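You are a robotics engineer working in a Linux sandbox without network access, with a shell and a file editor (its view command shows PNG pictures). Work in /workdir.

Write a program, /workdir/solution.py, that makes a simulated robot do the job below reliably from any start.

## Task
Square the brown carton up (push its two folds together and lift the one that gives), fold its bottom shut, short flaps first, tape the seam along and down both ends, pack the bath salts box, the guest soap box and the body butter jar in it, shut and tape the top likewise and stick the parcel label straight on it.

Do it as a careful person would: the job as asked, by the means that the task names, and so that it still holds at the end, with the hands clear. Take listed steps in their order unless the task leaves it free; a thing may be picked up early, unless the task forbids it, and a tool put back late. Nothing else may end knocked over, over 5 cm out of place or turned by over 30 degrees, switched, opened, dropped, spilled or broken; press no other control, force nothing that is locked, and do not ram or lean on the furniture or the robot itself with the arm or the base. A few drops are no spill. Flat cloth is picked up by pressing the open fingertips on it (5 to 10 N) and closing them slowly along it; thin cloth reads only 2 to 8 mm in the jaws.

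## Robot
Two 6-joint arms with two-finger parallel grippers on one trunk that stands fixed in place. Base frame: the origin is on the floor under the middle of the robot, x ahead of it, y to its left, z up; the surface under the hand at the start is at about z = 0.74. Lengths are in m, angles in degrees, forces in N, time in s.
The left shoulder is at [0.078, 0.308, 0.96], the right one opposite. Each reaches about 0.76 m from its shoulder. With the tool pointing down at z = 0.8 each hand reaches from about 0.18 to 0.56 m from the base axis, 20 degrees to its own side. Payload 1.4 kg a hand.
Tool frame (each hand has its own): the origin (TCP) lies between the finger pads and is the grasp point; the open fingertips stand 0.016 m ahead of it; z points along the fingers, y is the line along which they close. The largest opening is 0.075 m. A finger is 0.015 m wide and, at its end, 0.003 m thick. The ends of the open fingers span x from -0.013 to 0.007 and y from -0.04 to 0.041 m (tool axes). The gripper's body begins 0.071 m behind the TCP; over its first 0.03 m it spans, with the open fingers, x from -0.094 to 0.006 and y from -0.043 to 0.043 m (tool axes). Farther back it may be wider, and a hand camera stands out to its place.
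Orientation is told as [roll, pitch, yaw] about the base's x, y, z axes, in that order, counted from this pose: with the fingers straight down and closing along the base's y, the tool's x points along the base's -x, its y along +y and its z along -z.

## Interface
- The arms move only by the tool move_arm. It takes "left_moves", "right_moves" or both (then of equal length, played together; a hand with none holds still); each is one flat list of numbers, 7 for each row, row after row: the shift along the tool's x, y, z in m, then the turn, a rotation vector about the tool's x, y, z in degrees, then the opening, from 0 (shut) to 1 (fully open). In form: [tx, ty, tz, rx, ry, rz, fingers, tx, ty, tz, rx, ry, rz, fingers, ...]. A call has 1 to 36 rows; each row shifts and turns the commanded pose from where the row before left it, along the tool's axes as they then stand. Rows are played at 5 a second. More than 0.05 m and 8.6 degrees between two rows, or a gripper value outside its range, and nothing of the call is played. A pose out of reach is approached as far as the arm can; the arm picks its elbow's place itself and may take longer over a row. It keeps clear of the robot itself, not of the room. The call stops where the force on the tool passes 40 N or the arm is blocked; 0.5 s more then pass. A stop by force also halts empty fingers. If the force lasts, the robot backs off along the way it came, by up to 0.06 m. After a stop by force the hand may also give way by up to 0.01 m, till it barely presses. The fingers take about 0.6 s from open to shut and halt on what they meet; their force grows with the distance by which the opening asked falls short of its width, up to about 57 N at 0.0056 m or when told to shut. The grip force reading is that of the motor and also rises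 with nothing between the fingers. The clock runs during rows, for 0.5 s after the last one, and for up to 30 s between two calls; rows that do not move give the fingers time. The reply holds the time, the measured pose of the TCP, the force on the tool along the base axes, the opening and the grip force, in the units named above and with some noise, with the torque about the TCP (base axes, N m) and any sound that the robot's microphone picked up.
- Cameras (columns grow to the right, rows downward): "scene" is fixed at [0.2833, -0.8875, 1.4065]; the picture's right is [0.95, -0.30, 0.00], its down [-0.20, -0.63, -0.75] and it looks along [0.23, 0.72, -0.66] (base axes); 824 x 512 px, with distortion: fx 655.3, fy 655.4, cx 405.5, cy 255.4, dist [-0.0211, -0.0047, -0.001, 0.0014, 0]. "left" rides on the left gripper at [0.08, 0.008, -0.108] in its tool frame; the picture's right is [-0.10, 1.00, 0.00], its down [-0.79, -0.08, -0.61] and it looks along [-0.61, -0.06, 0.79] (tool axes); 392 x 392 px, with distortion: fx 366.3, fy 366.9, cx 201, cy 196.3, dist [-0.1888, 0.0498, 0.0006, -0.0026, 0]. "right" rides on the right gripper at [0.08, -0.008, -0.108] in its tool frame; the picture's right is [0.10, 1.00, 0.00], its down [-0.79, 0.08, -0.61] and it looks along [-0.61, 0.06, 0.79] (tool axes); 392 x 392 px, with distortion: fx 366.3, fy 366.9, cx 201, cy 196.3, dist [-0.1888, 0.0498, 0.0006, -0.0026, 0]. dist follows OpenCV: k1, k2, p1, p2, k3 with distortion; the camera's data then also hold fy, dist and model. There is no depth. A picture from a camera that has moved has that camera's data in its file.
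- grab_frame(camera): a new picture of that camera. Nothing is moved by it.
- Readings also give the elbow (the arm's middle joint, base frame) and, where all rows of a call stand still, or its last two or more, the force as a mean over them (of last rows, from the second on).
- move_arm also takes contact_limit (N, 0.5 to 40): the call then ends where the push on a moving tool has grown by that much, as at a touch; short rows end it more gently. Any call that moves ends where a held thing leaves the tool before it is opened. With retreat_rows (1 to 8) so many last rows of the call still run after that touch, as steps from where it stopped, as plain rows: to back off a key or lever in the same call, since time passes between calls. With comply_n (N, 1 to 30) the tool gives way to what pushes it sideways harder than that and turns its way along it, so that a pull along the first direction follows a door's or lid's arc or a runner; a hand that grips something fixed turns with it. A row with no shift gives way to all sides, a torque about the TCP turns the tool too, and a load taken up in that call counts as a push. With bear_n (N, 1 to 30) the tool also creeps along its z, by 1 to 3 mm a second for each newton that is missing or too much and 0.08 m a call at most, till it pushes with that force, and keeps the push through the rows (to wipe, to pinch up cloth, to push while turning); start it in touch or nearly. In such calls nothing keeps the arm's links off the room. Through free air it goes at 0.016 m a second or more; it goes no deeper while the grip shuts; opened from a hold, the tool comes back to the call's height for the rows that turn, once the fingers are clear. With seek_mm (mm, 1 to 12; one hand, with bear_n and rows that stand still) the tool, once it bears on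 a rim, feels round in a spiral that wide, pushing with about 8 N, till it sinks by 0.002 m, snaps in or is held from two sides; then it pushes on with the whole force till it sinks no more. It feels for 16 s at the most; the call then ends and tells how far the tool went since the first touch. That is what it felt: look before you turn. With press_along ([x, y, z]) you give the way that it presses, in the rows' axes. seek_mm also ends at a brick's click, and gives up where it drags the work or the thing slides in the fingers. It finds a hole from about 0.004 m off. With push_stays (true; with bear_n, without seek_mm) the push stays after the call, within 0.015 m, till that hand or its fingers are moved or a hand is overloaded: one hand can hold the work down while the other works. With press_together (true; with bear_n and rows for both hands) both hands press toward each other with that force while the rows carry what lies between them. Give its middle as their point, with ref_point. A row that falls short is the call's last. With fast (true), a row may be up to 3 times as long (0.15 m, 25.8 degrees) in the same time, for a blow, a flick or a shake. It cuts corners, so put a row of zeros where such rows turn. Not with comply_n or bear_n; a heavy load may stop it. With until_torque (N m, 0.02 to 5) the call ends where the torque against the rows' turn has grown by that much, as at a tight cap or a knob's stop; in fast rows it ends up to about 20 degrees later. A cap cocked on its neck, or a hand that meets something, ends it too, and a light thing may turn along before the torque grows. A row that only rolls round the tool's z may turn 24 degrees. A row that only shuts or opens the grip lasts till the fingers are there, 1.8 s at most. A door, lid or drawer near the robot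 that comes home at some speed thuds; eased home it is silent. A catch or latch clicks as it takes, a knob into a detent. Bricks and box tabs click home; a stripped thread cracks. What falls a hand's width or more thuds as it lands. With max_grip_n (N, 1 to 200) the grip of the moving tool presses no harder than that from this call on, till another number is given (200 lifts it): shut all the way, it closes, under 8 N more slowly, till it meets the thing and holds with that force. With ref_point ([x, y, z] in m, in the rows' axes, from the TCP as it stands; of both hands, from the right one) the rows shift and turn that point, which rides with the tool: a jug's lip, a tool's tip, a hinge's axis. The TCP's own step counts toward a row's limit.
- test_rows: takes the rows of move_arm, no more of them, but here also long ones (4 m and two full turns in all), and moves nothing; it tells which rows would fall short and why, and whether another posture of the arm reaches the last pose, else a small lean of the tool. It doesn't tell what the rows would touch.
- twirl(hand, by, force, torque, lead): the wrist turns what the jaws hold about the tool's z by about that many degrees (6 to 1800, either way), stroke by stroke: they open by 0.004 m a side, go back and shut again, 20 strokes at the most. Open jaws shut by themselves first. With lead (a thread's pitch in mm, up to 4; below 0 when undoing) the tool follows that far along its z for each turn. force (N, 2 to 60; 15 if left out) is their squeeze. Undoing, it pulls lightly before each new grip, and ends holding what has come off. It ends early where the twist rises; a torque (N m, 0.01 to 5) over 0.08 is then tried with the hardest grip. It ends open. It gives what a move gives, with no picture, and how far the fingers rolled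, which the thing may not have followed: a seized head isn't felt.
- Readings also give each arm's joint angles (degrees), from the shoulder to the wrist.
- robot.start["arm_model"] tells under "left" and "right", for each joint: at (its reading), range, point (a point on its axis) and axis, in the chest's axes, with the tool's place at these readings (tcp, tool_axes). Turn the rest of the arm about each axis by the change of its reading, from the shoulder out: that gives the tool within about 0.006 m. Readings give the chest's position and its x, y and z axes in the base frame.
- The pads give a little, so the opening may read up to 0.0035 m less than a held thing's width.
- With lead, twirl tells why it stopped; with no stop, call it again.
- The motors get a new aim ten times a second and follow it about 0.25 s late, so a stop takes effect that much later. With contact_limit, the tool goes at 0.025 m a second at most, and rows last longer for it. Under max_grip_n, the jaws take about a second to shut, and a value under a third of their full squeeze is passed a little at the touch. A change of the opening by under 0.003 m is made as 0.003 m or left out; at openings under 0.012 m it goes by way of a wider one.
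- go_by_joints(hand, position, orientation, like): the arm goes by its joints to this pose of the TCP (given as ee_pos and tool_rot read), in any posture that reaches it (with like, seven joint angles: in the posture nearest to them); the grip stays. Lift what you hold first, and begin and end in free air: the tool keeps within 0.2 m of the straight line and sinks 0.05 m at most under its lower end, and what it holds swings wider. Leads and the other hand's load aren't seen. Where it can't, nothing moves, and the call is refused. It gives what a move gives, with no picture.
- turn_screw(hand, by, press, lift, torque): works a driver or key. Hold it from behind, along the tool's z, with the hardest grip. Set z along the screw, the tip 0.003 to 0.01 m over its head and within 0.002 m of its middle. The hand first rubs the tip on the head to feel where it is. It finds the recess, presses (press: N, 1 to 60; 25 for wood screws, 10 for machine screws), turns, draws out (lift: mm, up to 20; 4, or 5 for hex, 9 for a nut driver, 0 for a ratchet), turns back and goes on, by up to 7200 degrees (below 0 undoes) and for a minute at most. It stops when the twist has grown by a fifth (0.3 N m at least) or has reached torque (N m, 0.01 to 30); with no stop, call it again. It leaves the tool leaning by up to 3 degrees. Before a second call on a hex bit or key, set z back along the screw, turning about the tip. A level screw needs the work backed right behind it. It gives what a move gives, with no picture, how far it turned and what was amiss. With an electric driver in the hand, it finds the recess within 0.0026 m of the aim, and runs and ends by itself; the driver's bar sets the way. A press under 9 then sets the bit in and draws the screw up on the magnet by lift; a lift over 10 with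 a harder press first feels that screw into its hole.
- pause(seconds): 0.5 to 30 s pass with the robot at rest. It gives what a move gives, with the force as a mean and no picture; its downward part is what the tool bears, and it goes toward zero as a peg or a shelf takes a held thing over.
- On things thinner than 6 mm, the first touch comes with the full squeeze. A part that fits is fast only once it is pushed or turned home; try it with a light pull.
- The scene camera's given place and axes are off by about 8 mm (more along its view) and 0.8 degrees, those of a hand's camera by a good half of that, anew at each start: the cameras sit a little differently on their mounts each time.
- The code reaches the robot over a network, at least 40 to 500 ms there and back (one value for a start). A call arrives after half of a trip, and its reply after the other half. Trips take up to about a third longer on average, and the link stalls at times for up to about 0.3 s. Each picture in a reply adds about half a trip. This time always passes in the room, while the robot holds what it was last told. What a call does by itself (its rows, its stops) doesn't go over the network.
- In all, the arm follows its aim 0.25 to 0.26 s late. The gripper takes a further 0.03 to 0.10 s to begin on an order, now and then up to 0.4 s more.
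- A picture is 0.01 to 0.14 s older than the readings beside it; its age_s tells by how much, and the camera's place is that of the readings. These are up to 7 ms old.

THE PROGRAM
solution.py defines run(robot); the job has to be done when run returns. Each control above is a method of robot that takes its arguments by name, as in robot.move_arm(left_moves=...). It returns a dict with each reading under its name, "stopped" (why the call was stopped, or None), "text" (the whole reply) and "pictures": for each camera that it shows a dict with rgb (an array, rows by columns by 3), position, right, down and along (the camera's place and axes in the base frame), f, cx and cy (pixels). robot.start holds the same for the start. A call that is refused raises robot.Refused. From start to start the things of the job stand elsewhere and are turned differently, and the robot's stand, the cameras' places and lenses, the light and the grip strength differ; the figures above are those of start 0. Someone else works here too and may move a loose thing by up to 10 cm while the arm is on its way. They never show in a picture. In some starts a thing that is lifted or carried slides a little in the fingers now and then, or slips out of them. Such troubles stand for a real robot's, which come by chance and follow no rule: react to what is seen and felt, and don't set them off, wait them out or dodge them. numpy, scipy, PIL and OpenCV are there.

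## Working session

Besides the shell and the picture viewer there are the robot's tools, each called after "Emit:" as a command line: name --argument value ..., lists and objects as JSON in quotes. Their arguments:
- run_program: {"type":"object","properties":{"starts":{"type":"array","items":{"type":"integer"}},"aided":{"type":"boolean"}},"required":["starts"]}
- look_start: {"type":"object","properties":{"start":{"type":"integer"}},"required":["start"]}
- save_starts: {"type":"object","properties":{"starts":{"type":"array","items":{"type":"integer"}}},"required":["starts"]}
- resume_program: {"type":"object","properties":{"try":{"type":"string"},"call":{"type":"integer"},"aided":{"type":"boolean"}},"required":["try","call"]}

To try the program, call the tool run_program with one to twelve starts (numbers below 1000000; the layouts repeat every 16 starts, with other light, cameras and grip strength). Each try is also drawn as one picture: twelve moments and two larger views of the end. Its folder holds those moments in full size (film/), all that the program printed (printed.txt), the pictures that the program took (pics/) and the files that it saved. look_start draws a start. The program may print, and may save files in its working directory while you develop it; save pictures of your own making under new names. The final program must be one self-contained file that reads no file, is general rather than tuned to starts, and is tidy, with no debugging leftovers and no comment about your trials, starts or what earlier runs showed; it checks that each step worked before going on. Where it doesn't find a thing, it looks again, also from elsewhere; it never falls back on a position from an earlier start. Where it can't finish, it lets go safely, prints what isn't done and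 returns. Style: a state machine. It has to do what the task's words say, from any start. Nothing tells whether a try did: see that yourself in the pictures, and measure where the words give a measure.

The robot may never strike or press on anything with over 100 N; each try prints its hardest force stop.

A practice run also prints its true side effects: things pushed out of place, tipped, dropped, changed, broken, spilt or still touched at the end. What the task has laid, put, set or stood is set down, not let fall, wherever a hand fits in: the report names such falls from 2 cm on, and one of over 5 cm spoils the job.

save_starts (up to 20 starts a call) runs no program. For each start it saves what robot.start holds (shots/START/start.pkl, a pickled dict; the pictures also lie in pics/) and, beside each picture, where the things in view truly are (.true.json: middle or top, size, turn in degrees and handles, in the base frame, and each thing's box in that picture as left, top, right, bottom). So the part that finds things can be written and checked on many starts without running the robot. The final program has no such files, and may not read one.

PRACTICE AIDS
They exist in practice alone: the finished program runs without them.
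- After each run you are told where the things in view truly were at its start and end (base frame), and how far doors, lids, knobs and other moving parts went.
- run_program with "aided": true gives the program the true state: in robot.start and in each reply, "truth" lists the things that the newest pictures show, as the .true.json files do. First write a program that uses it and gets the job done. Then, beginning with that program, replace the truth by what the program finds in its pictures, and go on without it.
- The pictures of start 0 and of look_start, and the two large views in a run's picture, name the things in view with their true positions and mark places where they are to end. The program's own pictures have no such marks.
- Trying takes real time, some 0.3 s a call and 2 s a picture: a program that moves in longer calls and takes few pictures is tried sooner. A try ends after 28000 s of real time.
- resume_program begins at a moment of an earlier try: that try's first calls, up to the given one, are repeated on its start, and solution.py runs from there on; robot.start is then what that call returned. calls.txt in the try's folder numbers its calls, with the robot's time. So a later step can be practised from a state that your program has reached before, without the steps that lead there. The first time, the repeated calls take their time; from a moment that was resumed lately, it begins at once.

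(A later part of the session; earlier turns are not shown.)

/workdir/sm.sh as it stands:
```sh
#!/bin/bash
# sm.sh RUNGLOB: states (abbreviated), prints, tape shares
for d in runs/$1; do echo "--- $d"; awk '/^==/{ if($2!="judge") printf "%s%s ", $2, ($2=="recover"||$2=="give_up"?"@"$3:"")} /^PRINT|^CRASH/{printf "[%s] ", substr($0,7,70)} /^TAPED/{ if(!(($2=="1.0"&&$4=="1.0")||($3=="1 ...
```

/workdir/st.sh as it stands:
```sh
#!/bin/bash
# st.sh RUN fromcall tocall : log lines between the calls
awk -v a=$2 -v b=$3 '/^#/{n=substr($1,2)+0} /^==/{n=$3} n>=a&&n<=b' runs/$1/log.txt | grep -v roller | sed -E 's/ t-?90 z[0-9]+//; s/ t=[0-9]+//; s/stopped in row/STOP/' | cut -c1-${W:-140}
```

```bash
cd /workdir; ls; wc -l p/*.py; ./st.sh 124_start44 685 705
```

```text
__pycache__
b.sh
crop.py
dry.py
dry1.py
ed.py
exp
fork.sh
hl.sh
last.sh
ld.py
lg.sh
lib0.py
lib1.py
mk.sh
mont.py
p
p_old1
pc.py
pics
roll.sh
runs
seg.sh
shots
sm.sh
solution.py
src
st.sh
start0
tools.py
tv.sh
v
    78 p/a_geometry.py
   185 p/b_kinematics.py
   259 p/c_motion.py
   249 p/d_vision.py
   123 p/dev.py
   207 p/e_things.py
   218 p/f_eyes.py
   169 p/g_survey.py
   178 p/h_square.py
   223 p/i_flaps.py
   221 p/j_tape.py
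   139 p/k_pack.py
   118 p/l_label.py
   234 p/z_job.py
  2601 total
#685 L(426,-54,1073)e(0,1,-4)f(-7,1,-1)w75 up(475,-287,-88,89)(0,0,0,0) 
CARTON up(476,-287,-88,90)(1,0,-1,-2) 561 0.79 miss(1,-1,0,1)(1,0,-1,-2)
IN salts(-4,45,26)t0 soap(-41,-36,22)t0 jar(41,-35,27)t0
== shift 689
#690 R(360,-383,1004)e(-4,-1,-4)f(-1,1,-3)w75 up(475,-287,-88,89)(0,0,0,0) 
#691 L(474,-130,911)e(-1,-4,5)f(-1,0,2)w0 up(475,-287,-88,89)(0,0,0,0) 
#692 R(486,-454,904)e(-2,-3,-4)f(-1,2,2)w0 up(475,-287,-88,89)(0,0,0,0) 
#694 L(472,-125,900)e(-3,1,-6)f(10,-6,0)w0 R(488,-450,908)e(0,0,0)f(1,-2,3)w0 up(475,-287,-88,89)(0,0,0,0) 
CONFIRM up(477,-288,-88,90)(0,-1,-4,0) 116 82 0.73 miss(2,-2,0,0)(0,-1,-4,0)
#699 L(470,-135,808)e(-5,10,3)f(-11,6,2)w0 R(488,-429,817)e(0,1,9)f(9,-5,-1)w0 up(475,-287,-88,89)(0,0,0,0) STOP 4 (left hand): F at 40 N 
PRINT shift: STOP 4 (left hand): the force on the tool passed its limit at 40 N (the readings are from after the stop); the commanded pose i
== recover 700
#701 L(468,-134,807)e(-2,1,-1)f(-12,5,1)w0 up(475,-287,-88,89)(0,0,0,0) 
#702 L(471,-105,989)e(1,0,-1)f(-8,4,-2)w0 up(475,-287,-88,89)(0,0,0,0) 
#703 R(485,-428,817)e(-2,1,0)f(10,-6,-2)w0 up(475,-287,-88,89)(0,0,0,0) 
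#704 R(478,-452,990)e(-1,0,-1)f(2,0,-2)w0 up(475,-287,-88,89)(0,0,0,0) 
== judge 704
```

```bash
cd /workdir; ./sm.sh "124*"; cat mk.sh; cat p/dev.py
```

```text
--- runs/124_start44
survey square stand short_flaps far_flap [far_flap: the long flap is not between the fingers] recover@183 shift shift far_flap near_flap tape tape tape TAPE tape turn_over PACK6 shift [shift: stopped in row 4 (left hand): the force on the tool passed its ] recover@700 shift FLAPS tape TAPE return_gun return_gun label press_label check_label finish END label(2,-41,2) yaw-0.0 tilt0(2,2)
#!/bin/bash
# mk.sh [-m "mark1.pkl mark2.pkl"] extra files : dev build of solution.py from p/[a-z]_*.py
cd /workdir; H="MARK=None"
if [ "$1" = -m ]; then H="MARK='$(python3 -c "
import pickle,sys
M=[pickle.load(open(f,'rb')) for f in sys.argv[1:]]; print(*[(f.split('/')[-2],m['n']) for f,m in zip(sys.argv[1:],M)],file=sys.stderr); print(pickle.dumps(M).hex())" $2)'"; shift; shift; fi
cat p/[a-z]_*.py p/dev.py > lib1.py
(cat lib1.py; echo "$H"; echo "$*") > solution.py; python3 -m py_compile solution.py
import pickle, builtins, time
np.set_printoptions(precision=4, suppress=True, linewidth=200)
def I(a): return '('+','.join(str(int(round(x))) for x in a)+')'
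def log(*a):
    with open('log.txt','a') as f: builtins.print(*a,file=f)
class Spy:
    """dev wrapper: counts and records the calls"""
    def __init__(s,robot):
        s.robot=robot; s.auto=False; s.Refused=robot.Refused; s.start=robot.start; s.n=0; s.truth={}; s.hands=None; s.drift=None; s.state=None; s.t=0; s.note(s.start,'start',{})
    def note(s,r,name,kw):
        for t in r.get('truth') or []: s.truth[t['name']]=dict(t,n=s.n)
        s.t=r.get('time',s.t)
        d={k:v for k,v in r.items() if k not in('pictures','arm_model')}
        d['pictures']={c:{k:v for k,v in p.items() if k!='rgb'} for c,p in (r.get('pictures') or {}).items()}
        if s.hands: d['cmd']={a.name:(a.command,a.goal) for a in (s.hands.left,s.hands.right)}
        pickle.dump(dict(d,n=s.n,call=name,kw=kw),open('obs.pkl','ab'))
        return r
    def __getattr__(s,name):
        def call(**kw):
            s.n+=1; r=s.note(getattr(s.robot,name)(**kw),name,kw)
            if name=='move_arm' and s.hands:
                extra=[l for l in r['text'].split('\n') if not l.startswith(('time','left_','right_','chest','left joints','right joints','stops so far'))]
                out=[]
                for a in (s.hands.left,s.hands.right):
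                    if a.name+'_moves' in kw:
                        p=np.array(r[a.name+'_ee_pos']); a.read(r); out.append(f"{a.name[0].upper()}{I(a.tip()*1000)}e{I((a.p-a.goal[0])*1000)}f{I(a.force)}w{a.width*1000:.0f}")
                if s.auto: s.grab_frame(camera='scene')
                log(f'#{s.n}',*out,cstr(true_carton(s))+tilt_of(s) if s.drift is not None and 'brown carton back wall' in s.truth else '',' | '.join(extra).replace('the force on the tool passed its limit','F').replace('(the readings are from after the stop); the commanded pose is now the measured one','')[:200])
            return r
        return call
    def mark(s,name,state):
        pickle.dump(dict(n=s.n,t=s.t,name=name,truth=s.truth,state=state),open(f'mark_{name}.pkl','wb'))
    def carton(s):
        T=s.truth; c=T.get('brown carton')
        if not c: return
        out=[f"{''.join(w[0] for w in n.split()[2:])}={t['now']:.0f}" for n,t in T.items() if n.startswith('brown carton ') and 'now' in t and abs(t['now'])>2.5]
        k=T.get('brown carton back wall',c)
        log('   carton',I((np.array(c['centre'])+k['centre'])*500),c.get('yaw'),c.get('tilt'),' '.join(sorted(out)))
TN={'salts':'bath salts box','soap':'guest soap box','jar':'body butter jar','label':'parcel label','tray':'toiletries tray','flat':'brown carton','gun':'blue tape gun','leaflet':'carton leaflet'}
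def true_place(n,T):
    t=T[TN[n]]; return np.array([*(t['handles'][0]+.0055*heading(t['yaw']) if n=='gun' else t['centre'])[:2],t['yaw']+90*(n in('label','leaflet'))])
def errs(places,T): return ' '.join(f"{n}{I([*(1000*(p-true_place(n,T))[:2]),0 if n=='jar' else wrap(p[2]-true_place(n,T)[2],180)])}" if TN[n] in T and n!='leaflet' else f'{n}@{I(p*[1000,1000,1])}' for n,p in places.items())
def freeze(job):
    h,e,b=job.hands,job.eyes,job.bench; keep=lambda o:{k:v for k,v in vars(o).items() if k!='last_step' and isinstance(v,(int,float,str,bool,dict,list,tuple,set,np.ndarray,type(None))) and k not in('views','arms')}
    return dict(arms={a.name:vars(a) for a in (h.left,h.right)},mounts={a.name:m for a,m in e.mounts.items()},scene=e.scene,errors=e.errors,given=e.given,
                bench=keep(b),carton=b.carton and vars(b.carton),job=keep(job),drift=getattr(h.robot,'drift',None) if isinstance(getattr(h.robot,'drift',None),np.ndarray) else None)
def thaw(job,s):
    h,e,b=job.hands,job.eyes,job.bench
    for a in (h.left,h.right): vars(a).update(s['arms'][a.name]); e.mounts[a]=s['mounts'][a.name]
    e.scene,e.errors,e.given=s['scene'],s['errors'],s['given']; vars(b).update(s['bench']); vars(job).update(s['job']); h.robot.drift=s['drift']
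    [setattr(a,'astray',True) for a in (h.left,h.right)]; b.carton=Carton(0,0,0); vars(b.carton).update(s['carton']); b.carton.shut=b.carton.flaps.min()>89
def frame_drift(job):
    b,T=job.bench,job.hands.robot.truth; c=b.carton; P=dict(b.places,flat=np.array([*c.place[:2],c.yaw])); N=[n for n in P if n not in('leaflet','tray','gun') and TN[n] in T]+['flat']*2
    A=np.array([complex(*true_place(n,T)[:2]) for n in N]); B=np.array([complex(*P[n][:2]) for n in N]); r=((B-B.mean())*np.conj(A-A.mean())).sum(); r/=abs(r)
    t=B.mean()-r*A.mean(); return np.array([t.real,t.imag,np.degrees(np.angle(r))])
def ours(spy,p): return rot(spy.drift[2]*UP)@np.array(p,float)+[*spy.drift[:2],0]
def true_carton(spy):
    T=spy.truth; c=T['brown carton']; f=ours(spy,c['centre']); yaw=wrap(c['yaw']+spy.drift[2]+90,180)-90; u=heading(yaw); v=heading(yaw+90)
    W={n:t for n,t in T.items() if n.startswith('brown carton ') and 'now' in t}; walls=[t for n,t in W.items() if n.endswith('wall')]; w=max(walls,key=lambda t:t['n'])
    skew=180-w['now'] if 'back' in w['name'] else w['now']; k=ours(spy,T['brown carton back wall']['centre']); d=k-f
    flaps=[t for n,t in W.items() if n.endswith('flap')]
    if abs(d[2])>.7*norm(d-u*(d@u)) and f[2]<.76 or f[2]>.89 or skew<25:
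        low=f if f[2]<k[2] else k; C=Carton(*low[:2],yaw,skew,lying=True)
    else:
        d=d*np.sign(d@v); m=(f+k)/2; C=Carton(*m[:2],yaw,math.degrees(math.atan2((d@v)*.17/.174,d@u)),lower=90*(f[2]<.83))
    lower=[]
    for t in flaps:
        p=ours(spy,t['pivot'])
        if (p-C.middle)@C.axes[:,2]>0: C.flaps[np.argmin([norm(p-C.wall(i)[0]) for i in range(4)])]=t['now']
        else: lower.append(t['now'])
    if C.lying and lower and np.mean(lower)>45: C.lower=90
    return C
def tilt_of(s):
    T=s.truth; d=np.array(T['brown carton back wall']['centre'])-T['brown carton']['centre']; v=heading(T['brown carton']['yaw']+90); v*=np.sign(v[0]); m=(np.array(T['brown carton back wall']['centre'])+T['brown carton']['centre'])/2
    return f" t{math.degrees(math.atan2(d@v,d[2])):.0f} z{m[2]*1000:.0f}"
def cstr(C): return f"{'lie' if C.lying else 'up' if C.lower else 'legs'}{I([*C.place[:2]*1000,C.yaw,C.skew])}{I(C.flaps)}"
def true_roller(b):
    spy=b.hands.robot
    if not hasattr(spy,'truth'): return ''
    t=spy.truth['blue tape gun']; c=ours(spy,t['centre']); d=unit(c-ours(spy,t['handles'][0])); n=b.hands.right.R@b.grip[1].T@UP; n=unit(n-d*(d@n))
    X=rot(-10.25*n)@d; C=true_carton(spy); ax=np.column_stack([b.carton.u,b.carton.v,UP])
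    return 'true'+I((c+0.1418*X-0.051*np.cross(n,X)-C.rim)@ax*1000)+f" lean {math.degrees(math.atan2(-X@ax[:,0],-X[2])):.0f} pitch {math.degrees(math.asin(X@ax[:,1])):.0f} age {spy.n-t['n']}"
def true_miss(b,n,p):
    spy=b.hands.robot
    if getattr(spy,'drift',None) is None: return ''
    if n=='carton':
        C=true_carton(spy); return 'miss'+I([*(p.place-C.place)[:2]*1000,wrap(p.yaw-C.yaw,180),p.skew-C.skew])+I(p.flaps-C.flaps)*(not C.lying)+('' if (p.lying,p.lower)==(C.lying,C.lower) else ' TRULY '+cstr(C))
    t=true_place(n,spy.truth); t=np.array([*ours(spy,[*t[:2],0])[:2],t[2]+spy.drift[2]]); return 'miss'+I([*(p-t)[:2]*1000,0 if n=='jar' else wrap(p[2]-t[2],180)])+f" tilt{spy.truth[TN[n]].get('tilt',0):.0f}"
def true_label(b):
    spy=b.hands.robot
    if getattr(spy,'drift',None) is None: return ''
    spy.grab_frame(camera='scene'); t=spy.truth['parcel label']; C=true_carton(spy)
    return 'label'+I((ours(spy,t['centre'])-C.rim)@C.axes*1000)+f" yaw{wrap(t['yaw']+spy.drift[2]-C.yaw+90,180):.1f} tilt{t['tilt']}"+I((np.array(t['foot_top_z'])-C.rim[2])*1000)
def in_carton(b):
    spy=b.hands.robot; C=true_carton(spy); log('IN',*[n+I((ours(spy,spy.truth[TN[n]]['centre'])-C.place)@C.axes*1000)+f"t{spy.truth[TN[n]].get('tilt',0)}" for n in ITEMS if TN[n] in spy.truth])
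def run(robot):
    global print
    import traceback
    print=lambda *a:(log('PRINT',*a),builtins.print(*[str(x)[:90] for x in a]))
    spy=Spy(robot); first='survey'
    if MARK: spy.start=dict(spy.pause(seconds=0.5),pictures={c:dict(position=[0,0,0],right=[1,0,0],down=[0,1,0],along=[0,0,1]) for c in('scene','left','right')})
    job=Job(spy); spy.hands=job.hands; spy.drift=None; count=[0]
    if MARK:
        M=min(pickle.loads(bytes.fromhex(MARK)),key=lambda m:.01*abs(m['t']-spy.t)+100*sum(norm(m['state']['arms'][a]['reading'][0]-spy.start[a+'_ee_pos']) for a in('left','right')))
        spy.truth.update({n:t for n,t in M['truth'].items() if n not in spy.truth}); thaw(job,M['state']); spy.n+=M['n']; first=FIRST or M['name'].split('-')[-1]
    def wrap_state(name):
        f=getattr(job,name)
        def state():
            if name!='survey' and job.bench.carton: spy.mark(f'{spy.n:04d}-{name}',freeze(job))
            log('==',name,spy.n,f't={spy.t:.0f}'); spy.auto=name in AUTO; count[0]+=name=='recover'
            if name in STOP or count[0]>TROUBLES: log('HALT'); spy.grab_frame(camera='scene'); return None
            try: nxt=f()
            except Trouble: spy.grab_frame(camera='scene'); raise
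            if name=='survey' and spy.truth: spy.drift=frame_drift(job); log('RES',errs(job.bench.places,spy.truth),spy.drift)
            if name=='judge' and job.bench.carton.lower and len(job.to_pack)<3 and not job.bench.carton.flaps.max()>30 and spy.drift is not None: in_carton(job.bench)
            if name=='finish': log('END',true_label(job.bench))
            return nxt
        state.__name__=name; setattr(job,name,state)
    for name in STATES: wrap_state(name)
    try: job.run(getattr(job,first))
    except Exception as e: log('CRASH',traceback.format_exc()); builtins.print('CRASH',repr(e)[:100])
STATES='survey judge square stand shift spread short_flaps far_flap near_flap tape spin turn_over pack return_gun label press_label check_label finish recover give_up'.split()
FIRST=None; AUTO=(); STOP=(); TROUBLES=4
```

```bash
cd /workdir; cat p/a_geometry.py p/b_kinematics.py
```

```text
import collections
import contextlib
import copy
import functools
import itertools
import math
import re

import cv2
import numpy as np
from scipy.optimize import least_squares
from scipy.spatial.transform import Rotation

# ---------------------------------------------------------------- geometry

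UP = np.array([0.0, 0.0, 1.0])
DOWN = np.diag([-1.0, 1.0, -1.0])
TABLE = 0.74


def sind(a):
    return math.sin(math.radians(a))


def cosd(a):
    return math.cos(math.radians(a))


def norm(v):
    return float(np.linalg.norm(v))


def unit(v):
    return np.asarray(v, float) / norm(v)


def cross(a, b):
    return np.array([a[1] * b[2] - a[2] * b[1], a[2] * b[0] - a[0] * b[2], a[0] * b[1] - a[1] * b[0]], float)


def heading(a):
    return np.array([cosd(a), sind(a), 0.0])


def bearing(v):
    return math.degrees(math.atan2(v[1], v[0]))


def wrap(a, period=360):
    return (a + period / 2) % period - period / 2


def rot(v):
    return cv2.Rodrigues(np.radians(np.asarray(v, float)))[0]


def rotvec(R):
    return np.degrees(Rotation.from_matrix(R).as_rotvec())


def aim(z, y=None, x=None):
    """Tool axes from the fingers' direction and either the closing line or the camera's side."""
    z = unit(z)
    y = cross(z, x) if y is None else np.asarray(y, float)
    y = unit(y - z * (z @ y))
    return np.column_stack([cross(y, z), y, z])


class Box:
    def __init__(self, centre, axes, half):
        self.centre, self.half = np.asarray(centre, float), np.asarray(half, float)
        self.axes = rot(axes * UP) if np.isscalar(axes) else axes

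    def distance(self, points):
        d = np.abs((points - self.centre) @ self.axes) - self.half
        return np.sqrt((np.maximum(d, 0) ** 2).sum(-1)) + np.minimum(d.max(-1), 0)


# ---------------------------------------------------------------- the arms' shape and reach

LEFT, RIGHT = 1, -1
UPPER_ARM, FOREARM, FOREARM_BEND, WRIST = 0.264, 0.2522, 13.76, 0.074
TCP_FROM_WRIST = np.array([0.044, 0.0, 0.1663])
JOINT_LOW = np.array([-90.0, -25, 30, -88, 2, -118])
JOINT_HIGH = np.array([100.0, 118, 155, 88, 178, 118])
JOINT_WEIGHTS = np.array([2, 2, 1.5, 1, 1, 0.6])
JOINT_STIFFNESS = np.array([300, 350, 250, 15, 14.5, 15])
TIP = np.array([0.0, 0.0, 0.016])
PLATFORM, MAST = Box([0, 0, 0.8], 0, [0.175, 0.44, 0.09]), Box([-0.09, 0, 1.3], 0, [0.14, 0.13, 0.5])
FINGER = np.array([(0.006, 0.0205, -0.045), (0.006, 0.0068, -0.0127), (0.005, 0.0025, 0.016), (0.004, 0, 0.016),
                   (-0.009, 0, 0.014), (-0.042, 0, -0.035)])
FOREARM_BALLS = 6
ARM_ERRORS = 27


def arm_base(side):
    return np.array([0.06, 0.3 * side, 0.96])


def inverse(side, p, R):
    """The six joint angles for a tool pose, or for many; beyond reach they run past their limits."""
    w, x, z = (p - R @ TCP_FROM_WRIST - arm_base(side)).T, R[..., 0].T, R[..., 2].T
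    azimuth = np.arctan2(w[1], w[0])
    c, s = np.cos(azimuth), np.sin(azimuth)
    pitch, swing = np.arctan2(c * z[0] + s * z[1], z[2]) % math.tau, np.arcsin(np.clip(c * z[1] - s * z[0], -1, 1))
    r, h = np.hypot(w[0], w[1]) - 0.02 - WRIST * np.sin(pitch), w[2] - WRIST * np.cos(pitch)
    stretch = (r * r + h * h - UPPER_ARM ** 2 - FOREARM ** 2) / (2 * UPPER_ARM * FOREARM)
    bend = np.arccos(np.clip(stretch, -1, 0.995))
    shoulder = np.arctan2(r, h) - np.arctan2(FOREARM * np.sin(bend), UPPER_ARM + FOREARM * np.cos(bend))
    out, lateral = c * x[0] + s * x[1], c * x[1] - s * x[0]
    roll = np.arctan2(np.cos(swing) * lateral - np.sin(swing) * (out * np.sin(pitch) + x[2] * np.cos(pitch)),
                      out * np.cos(pitch) - x[2] * np.sin(pitch))
    joints = [-side * azimuth, shoulder, bend - 3.5 * np.maximum(stretch - 0.995, 0), pitch - bend - shoulder,
              side * swing, -side * roll]
    return np.degrees(joints).T + [0, 0, FOREARM_BEND, -FOREARM_BEND, 90, 0]


def forward(side, joints):
    """Tool places, tool axes, and elbow, wrist pitch, wrist yaw and wrist motor places for rows of joint angles."""
    q = np.radians(np.atleast_2d(joints)).T[..., None]
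    azimuth, pitch, swing, roll = -side * q[0], q[1] + q[2] + q[3], side * (q[4] - math.pi / 2), -side * q[5]
    out = np.hstack([np.cos(azimuth), np.sin(azimuth), 0 * azimuth])
    lateral = np.hstack([-np.sin(azimuth), np.cos(azimuth), 0 * azimuth])

    def link(a):
        return out * np.sin(a) + UP * np.cos(a)

    elbow = arm_base(side) + 0.02 * out + UPPER_ARM * link(q[1])
    wrist = elbow + FOREARM * link(q[1] + q[2] - math.radians(FOREARM_BEND))
    along, behind = link(pitch), link(pitch + math.pi / 2)
    z = np.cos(swing) * along + np.sin(swing) * lateral
    y0 = np.cos(swing) * lateral - np.sin(swing) * along
    R = np.stack([np.cos(roll) * behind + np.sin(roll) * y0, np.cos(roll) * y0 - np.sin(roll) * behind, z], -1)
    yaw_axis = wrist + WRIST * along
    return yaw_axis + R @ TCP_FROM_WRIST, R, (elbow, wrist, yaw_axis, yaw_axis - 0.058 * behind)


def bending(side, joints):
    """How the joints may stand off their readings: one row of angles for each unknown of the calibration."""
    p, R, (_, wrist, yaw_axis, motor) = forward(side, joints)
    hand = p[0] + R[0] @ [-0.035, 0, -0.11]
    out = heading(-side * joints[0])
    levers = [0, (wrist[0] - arm_base(side)) @ out / 0.3, 0, (hand - wrist[0]) @ out / 0.12,
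              side * unit(yaw_axis[0] - motor[0]) @ cross(hand - yaw_axis[0], UP) / 0.08, 0]
    angles = np.radians(joints - (JOINT_LOW + JOINT_HIGH) / 2)
    return np.vstack([2 * np.eye(6), 0.6 * np.diag(np.sin(angles)), 0.6 * np.diag(np.cos(angles)),
                      0.6 * np.diag(levers)[[1, 3, 4]]])


def calibrated(side, joints, errors):
    """The tool's true pose at these joint readings; the last six errors shift and turn the tool itself."""
    p, R, _ = forward(side, joints + errors[:-6] @ bending(side, joints))
    return p[0] + R[0] @ (0.005 * errors[-6:-3]), R[0] @ rot(0.4 * errors[-3:])


def give(side, joints, force, at):
    """By how much the soft joints give way to a force on this point of the hand."""
    places, axes, _ = forward(side, joints + np.degrees(1e-3 * np.eye(7, 6, -1)))
    work = (places + axes @ at) @ force
    return np.degrees(1e3 * (work[1:] - work[0]) / JOINT_STIFFNESS)


def slack(joints):
    return np.minimum(joints - JOINT_LOW, JOINT_HIGH - joints)


def within_range(joints):
    """The nearest posture within the joints' ranges; an arm that is too short still points the right way."""
    return (joints + max(JOINT_LOW[2] - joints[2], 0) * np.array([0, -0.5, 1, -0.5, 0, 0])).clip(JOINT_LOW, JOINT_HIGH)


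def hand_balls(opening, tips=True):
    """Rows of (x, y, z, radius) in tool axes that outline the hand."""
    gap = 0.0375 * opening
    slices = ((0.016, 0.003, -0.008), (-0.005, 0.010, -0.027), (-0.03, 0.019, -0.05), (-0.055, 0.028, -0.07))
    balls = [(x, s * (gap + thick), z, 0) for z, thick, back in slices[0 if tips else 2:]
             for s in (-1, 1) for x in (0.006, back)]
    balls += [(-0.094, s * (gap + 0.012), -0.056, 0) for s in (-1, 1)]
    balls += [(x, y, z, 0) for x in (0.006, -0.044, -0.094) for y in (-0.045, 0, 0.045) for z in (-0.06, -0.09)]
    balls += [(-0.044, 0, -0.12, 0.032), (-0.044, 0, -0.16, 0.032)]
    balls += [(0.025, 0, -0.12, 0.005), (0.055, 0, -0.12, 0.005), (0.093, 0, -0.124, 0.02)]
    return np.array(balls)


def arm_parts(side, p, R, opening):
    """The arm as convex pieces: (points, radius) each."""
    elbow, wrist, yaw_axis, motor = (place[0] for place in forward(side, inverse(side, p, R))[2])
    finger = np.vstack([FINGER, (0.006, 0, -0.07), (0.006, 0.03, -0.07), (-0.07, 0, -0.07), (-0.07, 0.03, -0.07)])
    finger = finger + [0, 0.0375 * opening, 0]
    slab = np.array([(x, y, z) for x in (-0.094, 0.006) for y in (-0.05, 0.05) for z in (-0.062, -0.09)])
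    hand = [(finger, 0.003), (finger * [1, -1, 1], 0.003), (slab, 0.002), ([(-0.044, 0, -0.11), (-0.044, 0, -0.17)], 0.04),
            ([(0, 0, -0.12), (0.093, 0, -0.124)], 0.022)]
    limbs = [([wrist, yaw_axis, motor], 0.05), ([elbow, wrist], 0.05), ([arm_base(side), elbow], 0.055)]
    return [(p + np.array(points) @ R.T, radius) for points, radius in hand] + [(np.array(a), r) for a, r in limbs]


def arm_balls(side, joints, hand):
    """Centres and radii of balls along the forearm, the wrist and the hand, for rows of joint angles."""
    p, R, (elbow, wrist, yaw_axis, motor) = forward(side, joints)
    shares = np.linspace(0, 1, FOREARM_BALLS)[:, None]
    limbs = [elbow[:, None] + shares * (wrist - elbow)[:, None], np.stack([(wrist + yaw_axis) / 2, yaw_axis, motor], 1)]
    centres = np.concatenate(limbs + [p[:, None] + hand[:, :3] @ R.transpose(0, 2, 1)], 1)
    return centres, np.concatenate([[0.035] * FOREARM_BALLS, [0.04, 0.04, 0.035], hand[:, 3]])


def arm_gap(ours, other):
    """Each of our balls' distance from the other arm's, less the room that the robot keeps between its arms."""
    (centres, radii), theirs = ours, other[0][0]
    squared = (centres ** 2).sum(-1)[..., None] + (theirs ** 2).sum(-1) - 2 * centres @ theirs.T
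    forearm = (np.arange(len(radii)) < FOREARM_BALLS)[:, None] | (np.arange(len(theirs)) < FOREARM_BALLS)
    return (np.sqrt(np.maximum(squared, 0)) - other[1] - np.where(forearm, 0.045, 0.015)).min(-1) - radii


def clearance(side, joints, hand, boxes, other=None):
    """Each ball's distance from the table, the robot, the boxes and the other arm's balls."""
    centres, radii = arm_balls(side, joints, hand)
    d = np.min([centres[..., 2] - TABLE] + [box.distance(centres) for box in (PLATFORM, MAST, *boxes)], 0) - radii
    upper, beyond = centres[:, :1] - arm_base(side), centres[:, FOREARM_BALLS:] - arm_base(side)
    beside = beyond - upper * np.clip((beyond * upper).sum(-1, keepdims=True) / UPPER_ARM ** 2, -0.3, 1)
    d[:, FOREARM_BALLS:] = np.minimum(d[:, FOREARM_BALLS:], np.linalg.norm(beside, axis=-1) - radii[FOREARM_BALLS:] - 0.04)
    return d if other is None else np.minimum(d, arm_gap((centres, radii), other))


def shadow(side, joints, eye, points):
    """For rows of joint angles: the share of the points that the arm hides from the eye."""
    centres, _ = arm_balls(side, joints, np.array([(-0.044, 0, -0.14, 0), (-0.044, 0, -0.07, 0), (0, 0, -0.03, 0)]))
    rays = (points - eye) / np.linalg.norm(points - eye, axis=1, keepdims=True)
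    along = np.clip((centres - eye) @ rays.T, 0, np.linalg.norm(points - eye, axis=1))
    return (((centres - eye) ** 2).sum(-1)[..., None] - along ** 2 < 0.06 ** 2).any(1).mean(1)


def plan_route(side, start, goal, hand, boxes, other):
    """Joint way points from start to goal that keep clear, and by how much they fail to."""
    shares = np.linspace(0, 1, 9)[1:, None]
    ends = clearance(side, np.array([start, goal]), hand, boxes, other)
    end_places = arm_balls(side, np.array([start, goal]), hand)[0]

    def judge(vias):
        knots = np.concatenate([np.tile(start, (len(vias), 1, 1)), vias, np.tile(goal, (len(vias), 1, 1))], 1)
        legs = np.diff(knots, axis=1)
        joints = (knots[:, :-1, None] + shares * legs[:, :, None]).reshape(-1, 6)
        places = arm_balls(side, joints, hand)[0]
        need = np.minimum(0.035, (ends[:, None] + 0.3 * np.linalg.norm(places - end_places[:, None], axis=-1)).min(0))
        room = clearance(side, joints, hand, boxes, other)
        lack = np.maximum(need - room, 0).max(1).reshape(len(vias), -1)
        hit = np.maximum(np.minimum(need - 0.01, 0.008) - room, 0).max(1).reshape(len(vias), -1)
        length = np.linalg.norm(legs * JOINT_WEIGHTS, axis=-1).sum(1)
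        return length + 2000 * lack.sum(1) + 20000 * hit.sum(1), hit.max(1), lack.max(1)

    best = (start + np.array([[1 / 3], [2 / 3]]) * (goal - start))[None]
    scores = judge(best)
    if scores[2][0] > 0.003:
        random = np.random.default_rng(0)
        for spread in (35, 30, 20, 14, 9, 6, 4):
            noise = random.normal(size=(40, 2, 6)) + random.normal(size=(40, 1, 6))
            tries = best[random.integers(len(best), size=40)] + noise * spread * [0.4, 0.5, 0.6, 0.7, 0.6, 0.6]
            tries = np.concatenate([best, np.clip(tries, JOINT_LOW + 6, JOINT_HIGH - 6)])
            scores = judge(tries)
            order = np.argsort(scores[0])[:4]
            best, scores = tries[order], [s[order] for s in scores]
    return [*best[0], goal], scores[1][0]
```

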